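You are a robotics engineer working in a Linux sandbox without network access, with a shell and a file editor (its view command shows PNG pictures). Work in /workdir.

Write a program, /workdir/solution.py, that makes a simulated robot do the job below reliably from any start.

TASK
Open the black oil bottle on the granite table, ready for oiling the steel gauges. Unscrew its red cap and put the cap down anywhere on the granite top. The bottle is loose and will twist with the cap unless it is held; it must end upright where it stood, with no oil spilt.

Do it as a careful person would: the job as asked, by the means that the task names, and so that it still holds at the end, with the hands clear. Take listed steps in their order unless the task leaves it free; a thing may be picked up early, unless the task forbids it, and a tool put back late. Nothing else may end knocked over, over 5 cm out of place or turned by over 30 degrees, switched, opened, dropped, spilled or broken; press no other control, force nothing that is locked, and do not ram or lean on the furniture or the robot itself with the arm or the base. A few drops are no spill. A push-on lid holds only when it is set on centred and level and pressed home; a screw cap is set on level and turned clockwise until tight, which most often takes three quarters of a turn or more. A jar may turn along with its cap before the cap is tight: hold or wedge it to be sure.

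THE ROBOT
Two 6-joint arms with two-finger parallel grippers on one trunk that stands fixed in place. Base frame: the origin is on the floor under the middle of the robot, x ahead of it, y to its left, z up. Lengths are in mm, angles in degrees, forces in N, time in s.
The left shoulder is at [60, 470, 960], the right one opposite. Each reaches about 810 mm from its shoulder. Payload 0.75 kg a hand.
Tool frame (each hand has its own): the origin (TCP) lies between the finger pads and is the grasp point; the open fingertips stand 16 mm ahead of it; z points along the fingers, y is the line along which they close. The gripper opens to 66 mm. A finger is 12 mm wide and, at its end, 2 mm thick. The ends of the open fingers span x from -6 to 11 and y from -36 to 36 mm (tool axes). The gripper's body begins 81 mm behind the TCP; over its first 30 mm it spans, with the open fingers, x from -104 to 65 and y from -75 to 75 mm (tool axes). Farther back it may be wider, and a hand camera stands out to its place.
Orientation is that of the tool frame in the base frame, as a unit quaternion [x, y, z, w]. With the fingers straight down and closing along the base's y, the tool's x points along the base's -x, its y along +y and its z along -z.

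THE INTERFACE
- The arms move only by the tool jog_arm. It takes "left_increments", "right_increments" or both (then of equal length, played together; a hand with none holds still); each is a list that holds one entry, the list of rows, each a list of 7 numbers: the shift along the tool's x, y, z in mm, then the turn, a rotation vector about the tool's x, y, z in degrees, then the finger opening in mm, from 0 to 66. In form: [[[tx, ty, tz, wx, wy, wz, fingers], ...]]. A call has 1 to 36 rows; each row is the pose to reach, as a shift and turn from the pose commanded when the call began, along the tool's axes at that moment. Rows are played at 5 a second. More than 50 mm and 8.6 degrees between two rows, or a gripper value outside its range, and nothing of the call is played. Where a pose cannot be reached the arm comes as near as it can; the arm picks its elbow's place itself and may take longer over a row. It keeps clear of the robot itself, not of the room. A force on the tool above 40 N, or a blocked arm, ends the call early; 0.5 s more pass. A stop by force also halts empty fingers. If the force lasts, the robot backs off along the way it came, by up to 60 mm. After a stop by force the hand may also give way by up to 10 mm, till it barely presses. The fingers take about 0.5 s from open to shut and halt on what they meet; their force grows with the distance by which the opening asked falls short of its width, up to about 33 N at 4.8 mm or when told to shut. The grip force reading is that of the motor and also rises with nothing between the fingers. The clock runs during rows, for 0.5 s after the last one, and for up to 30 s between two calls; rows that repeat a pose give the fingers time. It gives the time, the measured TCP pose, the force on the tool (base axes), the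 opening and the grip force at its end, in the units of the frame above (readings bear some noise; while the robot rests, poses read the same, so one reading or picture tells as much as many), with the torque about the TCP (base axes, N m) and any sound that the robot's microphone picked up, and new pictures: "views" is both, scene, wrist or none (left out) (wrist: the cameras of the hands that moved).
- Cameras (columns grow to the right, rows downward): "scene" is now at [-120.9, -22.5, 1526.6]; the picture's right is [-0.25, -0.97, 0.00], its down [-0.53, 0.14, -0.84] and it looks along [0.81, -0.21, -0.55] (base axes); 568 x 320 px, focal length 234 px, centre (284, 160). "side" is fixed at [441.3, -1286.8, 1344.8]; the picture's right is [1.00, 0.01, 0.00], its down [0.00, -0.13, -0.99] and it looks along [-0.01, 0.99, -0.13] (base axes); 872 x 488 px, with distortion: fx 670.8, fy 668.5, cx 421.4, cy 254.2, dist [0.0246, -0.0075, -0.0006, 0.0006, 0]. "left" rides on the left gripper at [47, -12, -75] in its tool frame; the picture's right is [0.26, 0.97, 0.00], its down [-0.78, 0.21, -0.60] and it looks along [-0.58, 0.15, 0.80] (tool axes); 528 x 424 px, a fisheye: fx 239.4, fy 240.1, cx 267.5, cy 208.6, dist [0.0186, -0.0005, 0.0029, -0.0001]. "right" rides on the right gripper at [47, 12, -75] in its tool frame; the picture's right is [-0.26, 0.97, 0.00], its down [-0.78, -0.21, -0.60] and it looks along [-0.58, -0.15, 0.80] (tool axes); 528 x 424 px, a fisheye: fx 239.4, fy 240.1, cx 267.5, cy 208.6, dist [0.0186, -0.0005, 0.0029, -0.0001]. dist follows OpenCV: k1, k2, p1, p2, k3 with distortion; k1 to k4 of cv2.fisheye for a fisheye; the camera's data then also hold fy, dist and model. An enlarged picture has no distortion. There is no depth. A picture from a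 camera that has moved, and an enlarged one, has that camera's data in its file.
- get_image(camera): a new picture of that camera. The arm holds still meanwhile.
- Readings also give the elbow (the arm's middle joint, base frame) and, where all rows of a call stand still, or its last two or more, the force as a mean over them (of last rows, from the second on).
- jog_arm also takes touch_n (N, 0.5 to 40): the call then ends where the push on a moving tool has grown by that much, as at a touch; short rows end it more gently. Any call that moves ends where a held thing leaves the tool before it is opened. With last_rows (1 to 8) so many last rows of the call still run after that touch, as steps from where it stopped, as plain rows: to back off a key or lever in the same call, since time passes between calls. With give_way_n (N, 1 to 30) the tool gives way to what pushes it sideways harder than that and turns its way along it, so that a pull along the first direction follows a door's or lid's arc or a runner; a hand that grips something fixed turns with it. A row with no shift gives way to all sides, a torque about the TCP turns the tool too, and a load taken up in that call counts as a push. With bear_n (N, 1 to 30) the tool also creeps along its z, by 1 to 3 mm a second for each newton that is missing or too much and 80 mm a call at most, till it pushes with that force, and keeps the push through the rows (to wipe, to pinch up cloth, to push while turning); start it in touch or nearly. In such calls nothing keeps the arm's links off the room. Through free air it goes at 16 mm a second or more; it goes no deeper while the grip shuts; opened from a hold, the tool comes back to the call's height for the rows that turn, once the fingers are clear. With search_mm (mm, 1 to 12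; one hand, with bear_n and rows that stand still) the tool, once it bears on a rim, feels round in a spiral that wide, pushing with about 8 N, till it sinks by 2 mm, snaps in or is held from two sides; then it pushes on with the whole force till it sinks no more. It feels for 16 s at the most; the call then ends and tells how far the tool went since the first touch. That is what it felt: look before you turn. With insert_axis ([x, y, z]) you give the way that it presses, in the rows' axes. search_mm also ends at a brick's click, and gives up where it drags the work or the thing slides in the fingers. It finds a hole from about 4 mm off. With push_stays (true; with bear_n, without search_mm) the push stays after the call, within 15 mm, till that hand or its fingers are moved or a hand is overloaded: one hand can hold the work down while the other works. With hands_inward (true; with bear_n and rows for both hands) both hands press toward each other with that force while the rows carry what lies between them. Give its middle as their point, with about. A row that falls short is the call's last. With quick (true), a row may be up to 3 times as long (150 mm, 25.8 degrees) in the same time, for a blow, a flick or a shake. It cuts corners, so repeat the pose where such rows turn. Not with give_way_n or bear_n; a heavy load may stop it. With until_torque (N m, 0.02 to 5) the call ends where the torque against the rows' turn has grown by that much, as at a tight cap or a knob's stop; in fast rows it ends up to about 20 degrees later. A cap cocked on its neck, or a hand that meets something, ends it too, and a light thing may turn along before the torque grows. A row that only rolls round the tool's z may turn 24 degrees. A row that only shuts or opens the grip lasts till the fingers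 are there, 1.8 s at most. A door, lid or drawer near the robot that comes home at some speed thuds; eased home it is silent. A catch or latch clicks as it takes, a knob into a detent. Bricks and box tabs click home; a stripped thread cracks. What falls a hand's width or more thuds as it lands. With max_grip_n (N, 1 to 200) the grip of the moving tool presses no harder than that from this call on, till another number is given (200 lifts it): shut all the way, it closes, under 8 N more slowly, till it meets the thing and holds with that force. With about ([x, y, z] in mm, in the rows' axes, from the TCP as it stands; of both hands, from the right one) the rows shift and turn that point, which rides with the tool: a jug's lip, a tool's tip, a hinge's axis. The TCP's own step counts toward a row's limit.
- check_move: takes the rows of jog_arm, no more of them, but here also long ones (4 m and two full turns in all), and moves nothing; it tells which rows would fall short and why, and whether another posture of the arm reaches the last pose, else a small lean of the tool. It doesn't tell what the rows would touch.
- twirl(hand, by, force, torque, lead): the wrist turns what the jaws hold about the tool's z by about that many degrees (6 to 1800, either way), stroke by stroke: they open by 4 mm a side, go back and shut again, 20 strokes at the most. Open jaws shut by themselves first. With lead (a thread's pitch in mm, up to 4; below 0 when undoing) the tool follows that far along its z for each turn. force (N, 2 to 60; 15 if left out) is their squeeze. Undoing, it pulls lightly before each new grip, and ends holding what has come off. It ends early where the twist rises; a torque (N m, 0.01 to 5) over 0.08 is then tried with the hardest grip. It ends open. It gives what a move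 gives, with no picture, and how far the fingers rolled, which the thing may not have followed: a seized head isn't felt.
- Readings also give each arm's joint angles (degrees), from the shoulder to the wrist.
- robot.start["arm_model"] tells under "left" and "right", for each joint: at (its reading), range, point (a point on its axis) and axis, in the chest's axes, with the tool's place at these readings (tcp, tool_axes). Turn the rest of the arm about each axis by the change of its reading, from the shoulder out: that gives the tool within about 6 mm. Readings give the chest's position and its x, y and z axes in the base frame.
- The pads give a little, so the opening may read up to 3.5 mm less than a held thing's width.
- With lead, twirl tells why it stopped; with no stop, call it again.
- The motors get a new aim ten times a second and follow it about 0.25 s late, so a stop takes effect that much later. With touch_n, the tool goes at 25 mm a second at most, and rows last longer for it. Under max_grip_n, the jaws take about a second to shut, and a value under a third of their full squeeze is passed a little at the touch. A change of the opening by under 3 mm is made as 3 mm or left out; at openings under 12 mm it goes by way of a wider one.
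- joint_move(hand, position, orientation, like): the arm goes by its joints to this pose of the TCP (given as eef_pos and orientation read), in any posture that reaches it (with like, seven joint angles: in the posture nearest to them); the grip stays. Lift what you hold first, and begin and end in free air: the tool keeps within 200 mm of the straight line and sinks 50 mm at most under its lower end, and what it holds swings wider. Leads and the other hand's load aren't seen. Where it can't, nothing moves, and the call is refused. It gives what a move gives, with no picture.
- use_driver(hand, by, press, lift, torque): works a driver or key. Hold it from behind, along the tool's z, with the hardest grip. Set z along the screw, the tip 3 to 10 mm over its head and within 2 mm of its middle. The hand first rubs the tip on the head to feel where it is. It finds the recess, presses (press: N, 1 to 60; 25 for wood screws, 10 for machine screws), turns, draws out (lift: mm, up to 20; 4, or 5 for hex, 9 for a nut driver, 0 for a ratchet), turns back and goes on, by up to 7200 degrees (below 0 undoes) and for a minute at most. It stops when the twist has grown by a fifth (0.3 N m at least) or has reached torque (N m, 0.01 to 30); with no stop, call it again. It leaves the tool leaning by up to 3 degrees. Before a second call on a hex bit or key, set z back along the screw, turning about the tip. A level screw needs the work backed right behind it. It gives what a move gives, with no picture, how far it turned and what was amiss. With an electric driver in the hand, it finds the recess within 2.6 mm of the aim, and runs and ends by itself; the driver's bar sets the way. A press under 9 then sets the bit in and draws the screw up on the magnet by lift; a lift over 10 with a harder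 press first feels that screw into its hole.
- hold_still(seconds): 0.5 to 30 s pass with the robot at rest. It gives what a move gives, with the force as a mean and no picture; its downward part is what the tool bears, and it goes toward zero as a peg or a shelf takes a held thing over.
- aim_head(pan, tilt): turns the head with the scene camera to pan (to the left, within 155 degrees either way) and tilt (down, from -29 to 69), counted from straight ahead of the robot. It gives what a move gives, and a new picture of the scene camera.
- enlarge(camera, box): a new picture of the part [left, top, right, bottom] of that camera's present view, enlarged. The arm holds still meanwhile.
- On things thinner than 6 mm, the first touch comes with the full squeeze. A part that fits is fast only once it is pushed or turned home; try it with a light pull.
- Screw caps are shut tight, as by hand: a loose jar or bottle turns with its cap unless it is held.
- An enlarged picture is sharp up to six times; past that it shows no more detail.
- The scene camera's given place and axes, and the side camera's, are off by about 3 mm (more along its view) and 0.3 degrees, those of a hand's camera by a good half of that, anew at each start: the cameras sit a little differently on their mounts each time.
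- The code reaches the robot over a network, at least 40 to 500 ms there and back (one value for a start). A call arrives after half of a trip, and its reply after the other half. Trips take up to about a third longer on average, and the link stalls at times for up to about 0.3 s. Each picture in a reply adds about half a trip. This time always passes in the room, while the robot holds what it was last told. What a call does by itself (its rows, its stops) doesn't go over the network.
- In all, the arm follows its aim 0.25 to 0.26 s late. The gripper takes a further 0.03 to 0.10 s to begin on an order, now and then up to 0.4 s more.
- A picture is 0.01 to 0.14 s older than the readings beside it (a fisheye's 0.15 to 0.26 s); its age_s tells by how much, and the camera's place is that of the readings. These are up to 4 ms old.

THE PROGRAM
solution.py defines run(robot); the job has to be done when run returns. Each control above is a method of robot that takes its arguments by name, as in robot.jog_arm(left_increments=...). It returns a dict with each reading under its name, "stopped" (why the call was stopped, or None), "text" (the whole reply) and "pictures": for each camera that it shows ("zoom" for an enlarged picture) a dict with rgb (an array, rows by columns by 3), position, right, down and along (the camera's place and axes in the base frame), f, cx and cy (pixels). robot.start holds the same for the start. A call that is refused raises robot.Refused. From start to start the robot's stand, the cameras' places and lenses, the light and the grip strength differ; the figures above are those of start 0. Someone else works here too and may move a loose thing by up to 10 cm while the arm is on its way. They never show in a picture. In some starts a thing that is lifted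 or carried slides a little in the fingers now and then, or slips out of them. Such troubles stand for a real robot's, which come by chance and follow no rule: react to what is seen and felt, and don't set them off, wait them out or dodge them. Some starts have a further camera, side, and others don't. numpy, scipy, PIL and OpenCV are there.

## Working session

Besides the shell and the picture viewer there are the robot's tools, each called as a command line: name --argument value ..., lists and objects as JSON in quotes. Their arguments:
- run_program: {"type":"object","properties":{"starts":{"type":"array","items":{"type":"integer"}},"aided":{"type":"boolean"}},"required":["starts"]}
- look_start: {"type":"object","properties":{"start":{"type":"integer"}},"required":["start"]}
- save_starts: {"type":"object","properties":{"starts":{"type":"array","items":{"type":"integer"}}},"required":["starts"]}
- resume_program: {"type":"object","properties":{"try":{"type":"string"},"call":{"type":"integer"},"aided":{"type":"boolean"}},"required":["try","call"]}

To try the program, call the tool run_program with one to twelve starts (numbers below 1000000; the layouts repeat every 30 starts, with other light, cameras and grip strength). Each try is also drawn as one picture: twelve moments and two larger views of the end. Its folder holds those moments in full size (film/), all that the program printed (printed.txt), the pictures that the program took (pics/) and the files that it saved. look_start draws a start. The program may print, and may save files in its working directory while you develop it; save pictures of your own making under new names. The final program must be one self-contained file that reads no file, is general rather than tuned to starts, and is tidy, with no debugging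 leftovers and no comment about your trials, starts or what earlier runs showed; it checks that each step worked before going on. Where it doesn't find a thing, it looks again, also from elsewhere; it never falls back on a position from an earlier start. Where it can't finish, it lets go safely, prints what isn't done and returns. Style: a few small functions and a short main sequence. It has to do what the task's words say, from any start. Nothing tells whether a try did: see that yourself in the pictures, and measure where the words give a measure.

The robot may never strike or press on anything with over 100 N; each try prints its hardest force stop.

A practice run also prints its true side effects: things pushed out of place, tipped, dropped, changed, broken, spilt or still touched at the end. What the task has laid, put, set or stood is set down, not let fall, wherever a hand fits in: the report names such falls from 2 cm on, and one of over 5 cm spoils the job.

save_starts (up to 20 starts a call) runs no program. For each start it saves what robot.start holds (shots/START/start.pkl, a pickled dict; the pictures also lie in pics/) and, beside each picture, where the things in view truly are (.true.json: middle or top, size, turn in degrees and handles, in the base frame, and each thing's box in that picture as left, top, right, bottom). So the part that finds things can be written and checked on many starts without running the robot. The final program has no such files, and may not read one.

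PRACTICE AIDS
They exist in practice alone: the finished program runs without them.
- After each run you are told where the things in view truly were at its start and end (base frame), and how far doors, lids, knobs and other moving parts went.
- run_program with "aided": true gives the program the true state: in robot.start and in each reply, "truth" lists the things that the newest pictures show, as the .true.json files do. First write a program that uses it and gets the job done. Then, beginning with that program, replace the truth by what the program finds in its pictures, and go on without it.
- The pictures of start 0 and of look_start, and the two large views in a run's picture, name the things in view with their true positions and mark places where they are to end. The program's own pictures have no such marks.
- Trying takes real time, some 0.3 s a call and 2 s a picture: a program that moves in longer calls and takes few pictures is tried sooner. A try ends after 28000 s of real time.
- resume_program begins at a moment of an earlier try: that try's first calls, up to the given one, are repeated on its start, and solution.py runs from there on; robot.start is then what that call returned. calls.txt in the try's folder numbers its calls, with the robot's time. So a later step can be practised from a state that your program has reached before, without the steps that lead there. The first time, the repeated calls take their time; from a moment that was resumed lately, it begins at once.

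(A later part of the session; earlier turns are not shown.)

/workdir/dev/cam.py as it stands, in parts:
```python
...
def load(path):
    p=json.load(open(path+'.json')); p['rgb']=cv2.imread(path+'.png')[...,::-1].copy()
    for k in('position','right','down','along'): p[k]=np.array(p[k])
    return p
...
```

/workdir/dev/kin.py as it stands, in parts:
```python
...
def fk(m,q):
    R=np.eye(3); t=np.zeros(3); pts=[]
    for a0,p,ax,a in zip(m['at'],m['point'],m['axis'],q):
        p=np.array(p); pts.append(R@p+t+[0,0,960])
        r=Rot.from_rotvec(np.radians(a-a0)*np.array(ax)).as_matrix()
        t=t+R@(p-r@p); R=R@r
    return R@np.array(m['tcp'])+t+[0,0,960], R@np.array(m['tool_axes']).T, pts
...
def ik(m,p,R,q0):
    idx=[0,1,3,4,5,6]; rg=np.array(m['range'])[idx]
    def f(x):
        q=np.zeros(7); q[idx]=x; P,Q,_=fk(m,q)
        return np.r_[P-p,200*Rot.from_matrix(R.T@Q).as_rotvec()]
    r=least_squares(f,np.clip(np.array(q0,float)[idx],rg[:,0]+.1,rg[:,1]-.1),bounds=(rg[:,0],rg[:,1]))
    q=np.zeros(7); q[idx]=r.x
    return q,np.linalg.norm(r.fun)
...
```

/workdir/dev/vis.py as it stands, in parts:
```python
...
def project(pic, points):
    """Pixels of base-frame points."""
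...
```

```bash
cd /workdir/dev; cat > a1.py <<'EOF'
from kin import *
np.set_printoptions(precision=1,suppress=True,linewidth=200,sign=' ')
idx=[0,1,3,4,5,6]
def rv(R): return Rot.from_matrix(R).as_rotvec()
for st,h in((0,'left'),(2,'right'),(6,'right')):
    L=pickle.load(open(f'../runs/006_start{st}/log.pkl','rb')); m=L[0][1][h]; print(st,h)
    for e in L[1:]:
        if e[0]=='joint_move' and e[1]['hand']==h: cp=np.array(e[1]['position']); cR=Rot.from_quat(e[1]['orientation']).as_matrix()
        if e[0]=='jog_arm' and h+'_increments' in e[1]:
            r=np.array(e[1][h+'_increments'][0][-1]); cp=cp+cR@r[:3]; cR=cR@Rot.from_rotvec(r[3:6],degrees=True).as_matrix()
        if e[0]=='look' and e[1]==h:
            o=e[2]; q=np.array(o[h+'_joint angles']); p=np.array(o[h+'_eef_pos']); R=Rot.from_quat(o[h+'_orientation']).as_matrix()
            P,Q,_=fk(m,q)
            qr,_=ik(m,p,R,q); qt,_=ik(m,e[3],e[4],q); qc,_=ik(m,cp,cR,q)
            print(q[idx].round(),'fk',round(np.linalg.norm(P-p),1),'true-read',(qt-qr)[idx],'cmd-read',(qc-qr)[idx])
EOF
python3 a1.py
```

```text
0 left
[ 39.  -5.  96.  10.  30. -12.] fk 0.5 true-read [-4.2 -1.2  1.  11.9  0.7 -4.3] cmd-read [-0.3 -1.9  0.2  0.9 -0.5 -0.9]
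[43.  1. 93. -1. 24. -8.] fk 0.5 true-read [-3.2 -1.3  0.9  9.7  0.2 -1.9] cmd-read [ 0.3  0.  -1.3 -0.6  0.   0.5]
[ 43.   8.  87.   1.  23. -10.] fk 0.1 true-read [-3.  -1.2  0.7  8.7  0.5 -1.1] cmd-read [-0.1 -0.1 -1.1  0.9 -0.2 -0.8]
[ 37.   9.  87.  33.  28. -47.] fk 0.8 true-read [-3.  -0.9  0.4  8.2  1.1 -0.6] cmd-read [-0.3 -0.1 -0.9  1.5  0.4 -1.1]
[ 32.  12.  82.  47.  40. -65.] fk 0.5 true-read [-3.2 -0.7  0.4  7.9  1.5 -0.6] cmd-read [-0.  -0.1 -1.1  0.   0.4  0.5]
[ 29.  16.  76.  48.  50. -68.] fk 0.5 true-read [-3.1 -0.7  0.3  7.4  1.4  0.4] cmd-read [-0.  -0.2 -0.8  0.3  0.1 -0.3]
[ 32.  16.  79.  42.  43. -60.] fk 0.2 true-read [-3.5 -1.   1.2  9.5  1.2 -2. ] cmd-read [ 0.3 -2.4  0.  -0.1 -0.7  0.4]
[ 38.  11.  83.  24.  32. -38.] fk 0.2 true-read [-3.3 -1.   0.9 10.   0.6 -2.1] cmd-read [ 0.2 -2.5  0.3 -0.3 -0.6  0.5]
[43.  9. 86. -1. 26. -8.] fk 0.7 true-read [-3.1 -1.1  0.7  9.2  0.3 -1.4] cmd-read [ 0.2 -2.3  0.  -0.6 -0.5  0.4]
[ 49.   9.  86. -31.  27.  26.] fk 0.2 true-read [-2.9 -1.3  0.7  7.6  0.   0.3] cmd-read [ 0.2 -1.7 -0.3 -1.3 -0.3  1.1]
[ 54.  10.  83. -50.  36.  49.] fk 0.6 true-read [-2.7 -1.4  1.   6.2 -0.   2.1] cmd-read [ 0.1 -0.1 -1.1 -0.4  0.3  0.2]
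[ 58.  17.  75. -56.  48.  59.] fk 0.2 true-read [-2.6 -1.5  0.9  6.8  0.2  1.7] cmd-read [ 0.2 -0.2 -0.7 -0.8  0.4  0.4]
[ 55.  12.  85. -56.  35.  56.] fk 0.4 true-read [-2.4 -1.7  1.8  3.7 -0.4  4.2] cmd-read [-0.3 -2.4 -0.   0.4 -0.7 -0.9]
[ 48.   8.  88. -28.  24.  24.] fk 0.6 true-read [-2.9 -1.2  0.4  8.3  0.6 -0.8] cmd-read [-0.4 -2.3 -0.1  1.6 -0.5 -1.5]
[ 42.   7.  90.   7.  20. -16.] fk 0.8 true-read [-3.  -1.1  0.4  9.   1.  -1.5] cmd-read [-0.3 -2.1 -0.2  1.2 -0.1 -1. ]
[ 42.   4.  91.   5.  23. -14.] fk 0.8 true-read [-3.1 -1.1  0.6  9.2  0.4 -1.8] cmd-read [-0.  -1.9 -0.2  0.3 -0.  -0.1]
[ 42.  -6.  97.   3.  27. -12.] fk 0.5 true-read [-3.2 -1.3  1.2  9.1 -0.7 -1.1] cmd-read [-0.1 -1.9  0.2  0.6  0.  -0.6]
2 right
[ 40.   7.  81.   8.  33. -10.] fk 0.5 true-read [-1.4  1.2 -3.   1.6  4.   3.9] cmd-read [ 0.1 -0.2 -0.8  0.5 -0.6 -0.3]
[ 42.  14.  77.   7.  25. -14.] fk 0.3 true-read [-1.7  1.  -1.5  3.3  1.7  2.9] cmd-read [-0.  -0.2 -1.2  0.2 -0.2 -0.2]
[ 42.  20.  70.   6.  27. -13.] fk 0.5 true-read [-1.7  1.2 -1.8  3.4  1.7  2.6] cmd-read [ 0.1 -0.4 -1.1 -0.4  0.2  0.4]
[ 38.  21.  68.  28.  32. -39.] fk 0.5 true-read [-1.6  1.2 -2.   3.2  1.6  2.7] cmd-read [-0.3 -0.3 -1.   1.1  0.5 -0.8]
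[ 32.  26.  61.  42.  44. -55.] fk 0.3 true-read [-1.5  1.1 -2.   3.3  1.4  3. ] cmd-read [-0.3 -0.4 -1.   0.3  0.4 -0.3]
[ 30.  31.  52.  45.  54. -60.] fk 0.8 true-read [-1.7  1.  -1.6  4.3  1.5  2.2] cmd-read [-0.1 -0.6 -0.6  0.3  0.1 -0.2]
[ 33.  30.  57.  38.  46. -51.] fk 0.7 true-read [-2.1  1.3 -2.2  5.4  2.4  0.8] cmd-read [ 0.1 -3.2  0.6  0.1 -0.4  0.1]
[ 38.  22.  66.  22.  35. -32.] fk 0.4 true-read [-1.9  1.4 -2.4  4.3  2.3  2.1] cmd-read [ 0.3 -2.5 -0.2 -0.7 -0.6  0.7]
[43. 21. 69.  0. 28. -8.] fk 0.8 true-read [-1.9  1.2 -2.   4.2  2.   2. ] cmd-read [ 0.3 -2.5 -0.3 -0.9 -0.2  0.9]
[ 48.  21.  69. -24.  31.  21.] fk 0.2 true-read [-2.   1.2 -2.   4.2  1.9  1.9] cmd-read [ 0.2 -2.1 -0.8 -0.6 -0.2  0.2]
[ 53.  22.  64. -41.  38.  41.] fk 0.4 true-read [-2.2  1.5 -3.   5.4  2.9  0.5] cmd-read [ 0.1 -0.4 -1.  -0.2  0.3 -0.1]
[ 57.  30.  54. -50.  50.  52.] fk 0.7 true-read [-2.4  1.1 -2.7  5.9  2.4 -0.2] cmd-read [ 0.2 -0.2 -1.  -0.5  0.3  0.3]
[ 53.  25.  66. -45.  37.  46.] fk 0.6 true-read [-1.3  1.3 -2.   1.3  2.9  4. ] cmd-read [-0.1 -2.8  0.2 -0.  -0.4 -0.2]
[ 47.  20.  70. -17.  28.  14.] fk 0.7 true-read [-1.7  1.3 -2.   2.5  1.8  3.3] cmd-read [-0.2 -2.8  0.1  0.8 -0.4 -0.8]
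[ 42.  19.  71.   9.  27. -16.] fk 0.3 true-read [-1.6  1.3 -2.3  2.3  1.8  3.6] cmd-read [-0.1 -2.7  0.4  0.4 -0.5 -0.3]
[ 42.  16.  74.   7.  27. -14.] fk 0.6 true-read [-1.7  1.3 -2.   3.   1.8  3.1] cmd-read [ 0.3 -2.8  0.5 -1.6 -0.4  1.6]
[ 42.   5.  84.   4.  28. -11.] fk 0.6 true-read [-1.6  1.1 -1.5  3.2  1.5  2.8] cmd-read [ 0.1 -2.1 -0.1  0.3  0.2 -0.2]
6 right
[50.  7. 81. -9. 32. 10.] fk 0.3 true-read [-0.2  0.   0.9 -1.6  0.8  1.9] cmd-read [ 0.1 -0.1 -1.1  0.1 -0.4 -0.2]
[50. 16. 73. -7. 28.  8.] fk 0.5 true-read [ 0.1  0.3  0.4 -2.5  0.9  2.6] cmd-read [-0.1 -0.3 -1.   0.9 -0.5 -1.1]
[50. 21. 67. -5. 28.  6.] fk 0.7 true-read [-0.1 -0.1  1.  -1.6  0.2  1.5] cmd-read [-0.3 -0.3 -0.7  0.3 -0.3 -0.2]
[ 44.  22.  67.  20.  31. -22.] fk 0.4 true-read [ 0.1  0.3  0.7 -1.6 -0.5  1.7] cmd-read [-0.4 -0.3 -0.9  1.4  0.3 -1.1]
[ 39.  24.  62.  38.  40. -43.] fk 0.9 true-read [ 0.1 -0.1  1.2 -0.1 -0.8  0. ] cmd-read [-0.3 -0.4 -0.7  1.1  0.3 -0.9]
[ 36.  28.  55.  44.  49. -52.] fk 0.4 true-read [-0.4 -0.2  1.3  1.  -0.2 -1.1] cmd-read [-0.3 -0.3 -0.9  0.6  0.4 -0.3]
[ 39.  28.  60.  36.  41. -42.] fk 0.1 true-read [-0.8  0.   1.5  3.2 -0.  -3.2] cmd-read [ 0.1 -3.4  0.9  0.2 -0.7  0. ]
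[ 45.  22.  66.  14.  32. -16.] fk 0.8 true-read [-0.6  0.6  0.5  1.5  0.1 -1.1] cmd-read [ 0.  -2.9  0.3  0.  -0.6 -0.1]
[ 50.  21.  68. -10.  29.  11.] fk 0.4 true-read [-0.4  0.5  0.3 -0.2  0.3  0.5] cmd-read [ 0.2 -2.8  0.1 -0.3 -0.4  0.2]
[ 55.  21.  66. -31.  34.  35.] fk 0.1 true-read [-0.4  0.8 -0.2 -0.3  0.9  0.6] cmd-read [ 0.2 -0.8 -0.8 -0.1  0.2  0. ]
[ 59.  27.  58. -43.  45.  49.] fk 0.6 true-read [-0.4  0.9 -0.7  0.2  1.4 -0.4] cmd-read [ 0.2 -0.6 -0.5 -0.6  0.1  0.5]
[ 63.  34.  46. -49.  58.  58.] fk 0.6 true-read [-0.5  0.6 -0.4  0.6  1.1 -0.5] cmd-read [ 0.2 -0.  -1.6 -0.4  0.6 -0.2]
[ 60.  29.  58. -44.  46.  51.] fk 0.3 true-read [ 0.6  2.  -2.3 -2.5  3.9  1.7] cmd-read [-0.1 -3.   0.   0.2 -0.3 -0.4]
[ 53.  22.  66. -24.  33.  29.] fk 0.6 true-read [ 0.2  0.7  0.3 -3.8  0.6  3.9] cmd-read [-0.3 -3.1  0.2  0.6 -0.3 -0.8]
[49. 20. 68. -2. 30.  3.] fk 0.6 true-read [ 0.4  0.6  0.4 -3.9  0.2  3.9] cmd-read [-0.1 -2.9  0.2  0.4 -0.4 -0.2]
[49. 16. 72. -3. 29.  4.] fk 0.6 true-read [ 0.1  0.8  0.2 -2.5  0.2  2.7] cmd-read [ 0.2 -2.6 -0.  -0.7 -0.2  0.7]
[50.  6. 81. -7. 30.  8.] fk 0.7 true-read [ 0.2  0.8  0.4 -2.6  0.1  2.7] cmd-read [ 0.3 -2.5  0.2 -0.8  0.4  0.7]
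```

```bash
cd /workdir/dev; cat > t5.py <<'EOF'
from vis import *
import pickle,json,glob
def granite_map(pic, foot):
    x, y = np.meshgrid(np.arange(-400, 401, 4.0), np.arange(-500, 501, 4.0), indexing='ij')
    grid = foot + np.stack([x, y, 0 * x], -1)
    pixels = project(pic, grid).astype("f4")
    top = cv2.remap(pic["rgb"].astype("f4"), pixels[..., 0], pixels[..., 1], cv2.INTER_LINEAR) + 5
    top = cv2.GaussianBlur(top, (0, 0), 1.2)
    grey = top.mean(-1)
    tint = top / grey[..., None]
    near = np.hypot(x, y) < 180
    plain = np.abs(tint - np.median(tint[near], 0)).max(-1) < 0.1
    plain &= np.abs(np.log(grey / cv2.GaussianBlur(grey, (0, 0), 6))) < 0.2
    labels = cv2.connectedComponents(plain.astype("u1"), connectivity=4)[1]
    table = labels == np.bincount(labels[near & plain]).argmax()
    return grid, 4 * cv2.distanceTransform(np.pad(table, 1).astype("u1"), cv2.DIST_L2, 5)[1:-1, 1:-1], top
out=[]
for i in range(24):
    s=pickle.load(open(f'../shots/{i}/start.pkl','rb'))
    b=json.load(open(f'../shots/{i}/pics/000_scene.true.json'))['things'][0]['centre']
    g,c,top=granite_map(s['pictures']['scene'],np.array([b[0],b[1],880.]))
    im=np.clip(top*1.3,0,255).astype('u1')[...,::-1].copy(); im[c==0]//=2; im[c==0,2]=160; im[c>70,1]=200
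    out.append(im[::-1,::-1])
cv2.imwrite('../pics/v.png',np.vstack([np.hstack(out[i:i+6]) for i in range(0,24,6)]))
# reach map
for x in range(700,420,-20):
    row=''
    for y in range(160,-120,-20):
        best=0
        for side in(1,-1):
            c=np.array([x,y,1096.]); hw=c+[-30-199,0,-118+17]
            if np.linalg.norm(hw-[60,-side*470,960])>597: continue
            n=sum(np.linalg.norm(c-200*np.array([np.cos(np.radians(a))*.883,-side*np.sin(np.radians(a))*.883,-.469])-[60,side*470,960])<594 for a in range(22,90))
            best=max(best,n,1)
        row+='%3d'%best
    print(x,row)
EOF
python3 t5.py
```

```text
700   1  1  1  1  1  1  1  0  0  0  1  1  1  1
680   1  1  1  1  1  1  1  0  0  0  1  1  1  1
660   1  1  1  1  1  1  1  1  0  1  1  1  1  1
640   1  1  1  1  1  1  1  1  1  1  1  1  1  1
620   1  1  1  1  1  1  1 26  1 26  1  1  1  1
600   1  1  1  1  1  1  1 43 31 43  1  1  1  1
580   1  1  1  1  1  1 57 52 47 52 57  1  1  1
560   1  1  1  1  1 67 64 60 55 60 64 67  1  1
540   1  1  1  1  1 68 68 67 63 67 68 68  1  1
520   1  1  1  1 29 68 68 68 68 68 68 68 29  1
500   1  1  1 22 68 68 68 68 68 68 68 68 68 22
480   1  1  4 44 68 68 68 68 68 68 68 68 68 44
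460   1  1 36 68 68 68 68 68 68 68 68 68 68 68
440   1 25 51 68 68 68 68 68 68 68 68 68 68 68
```

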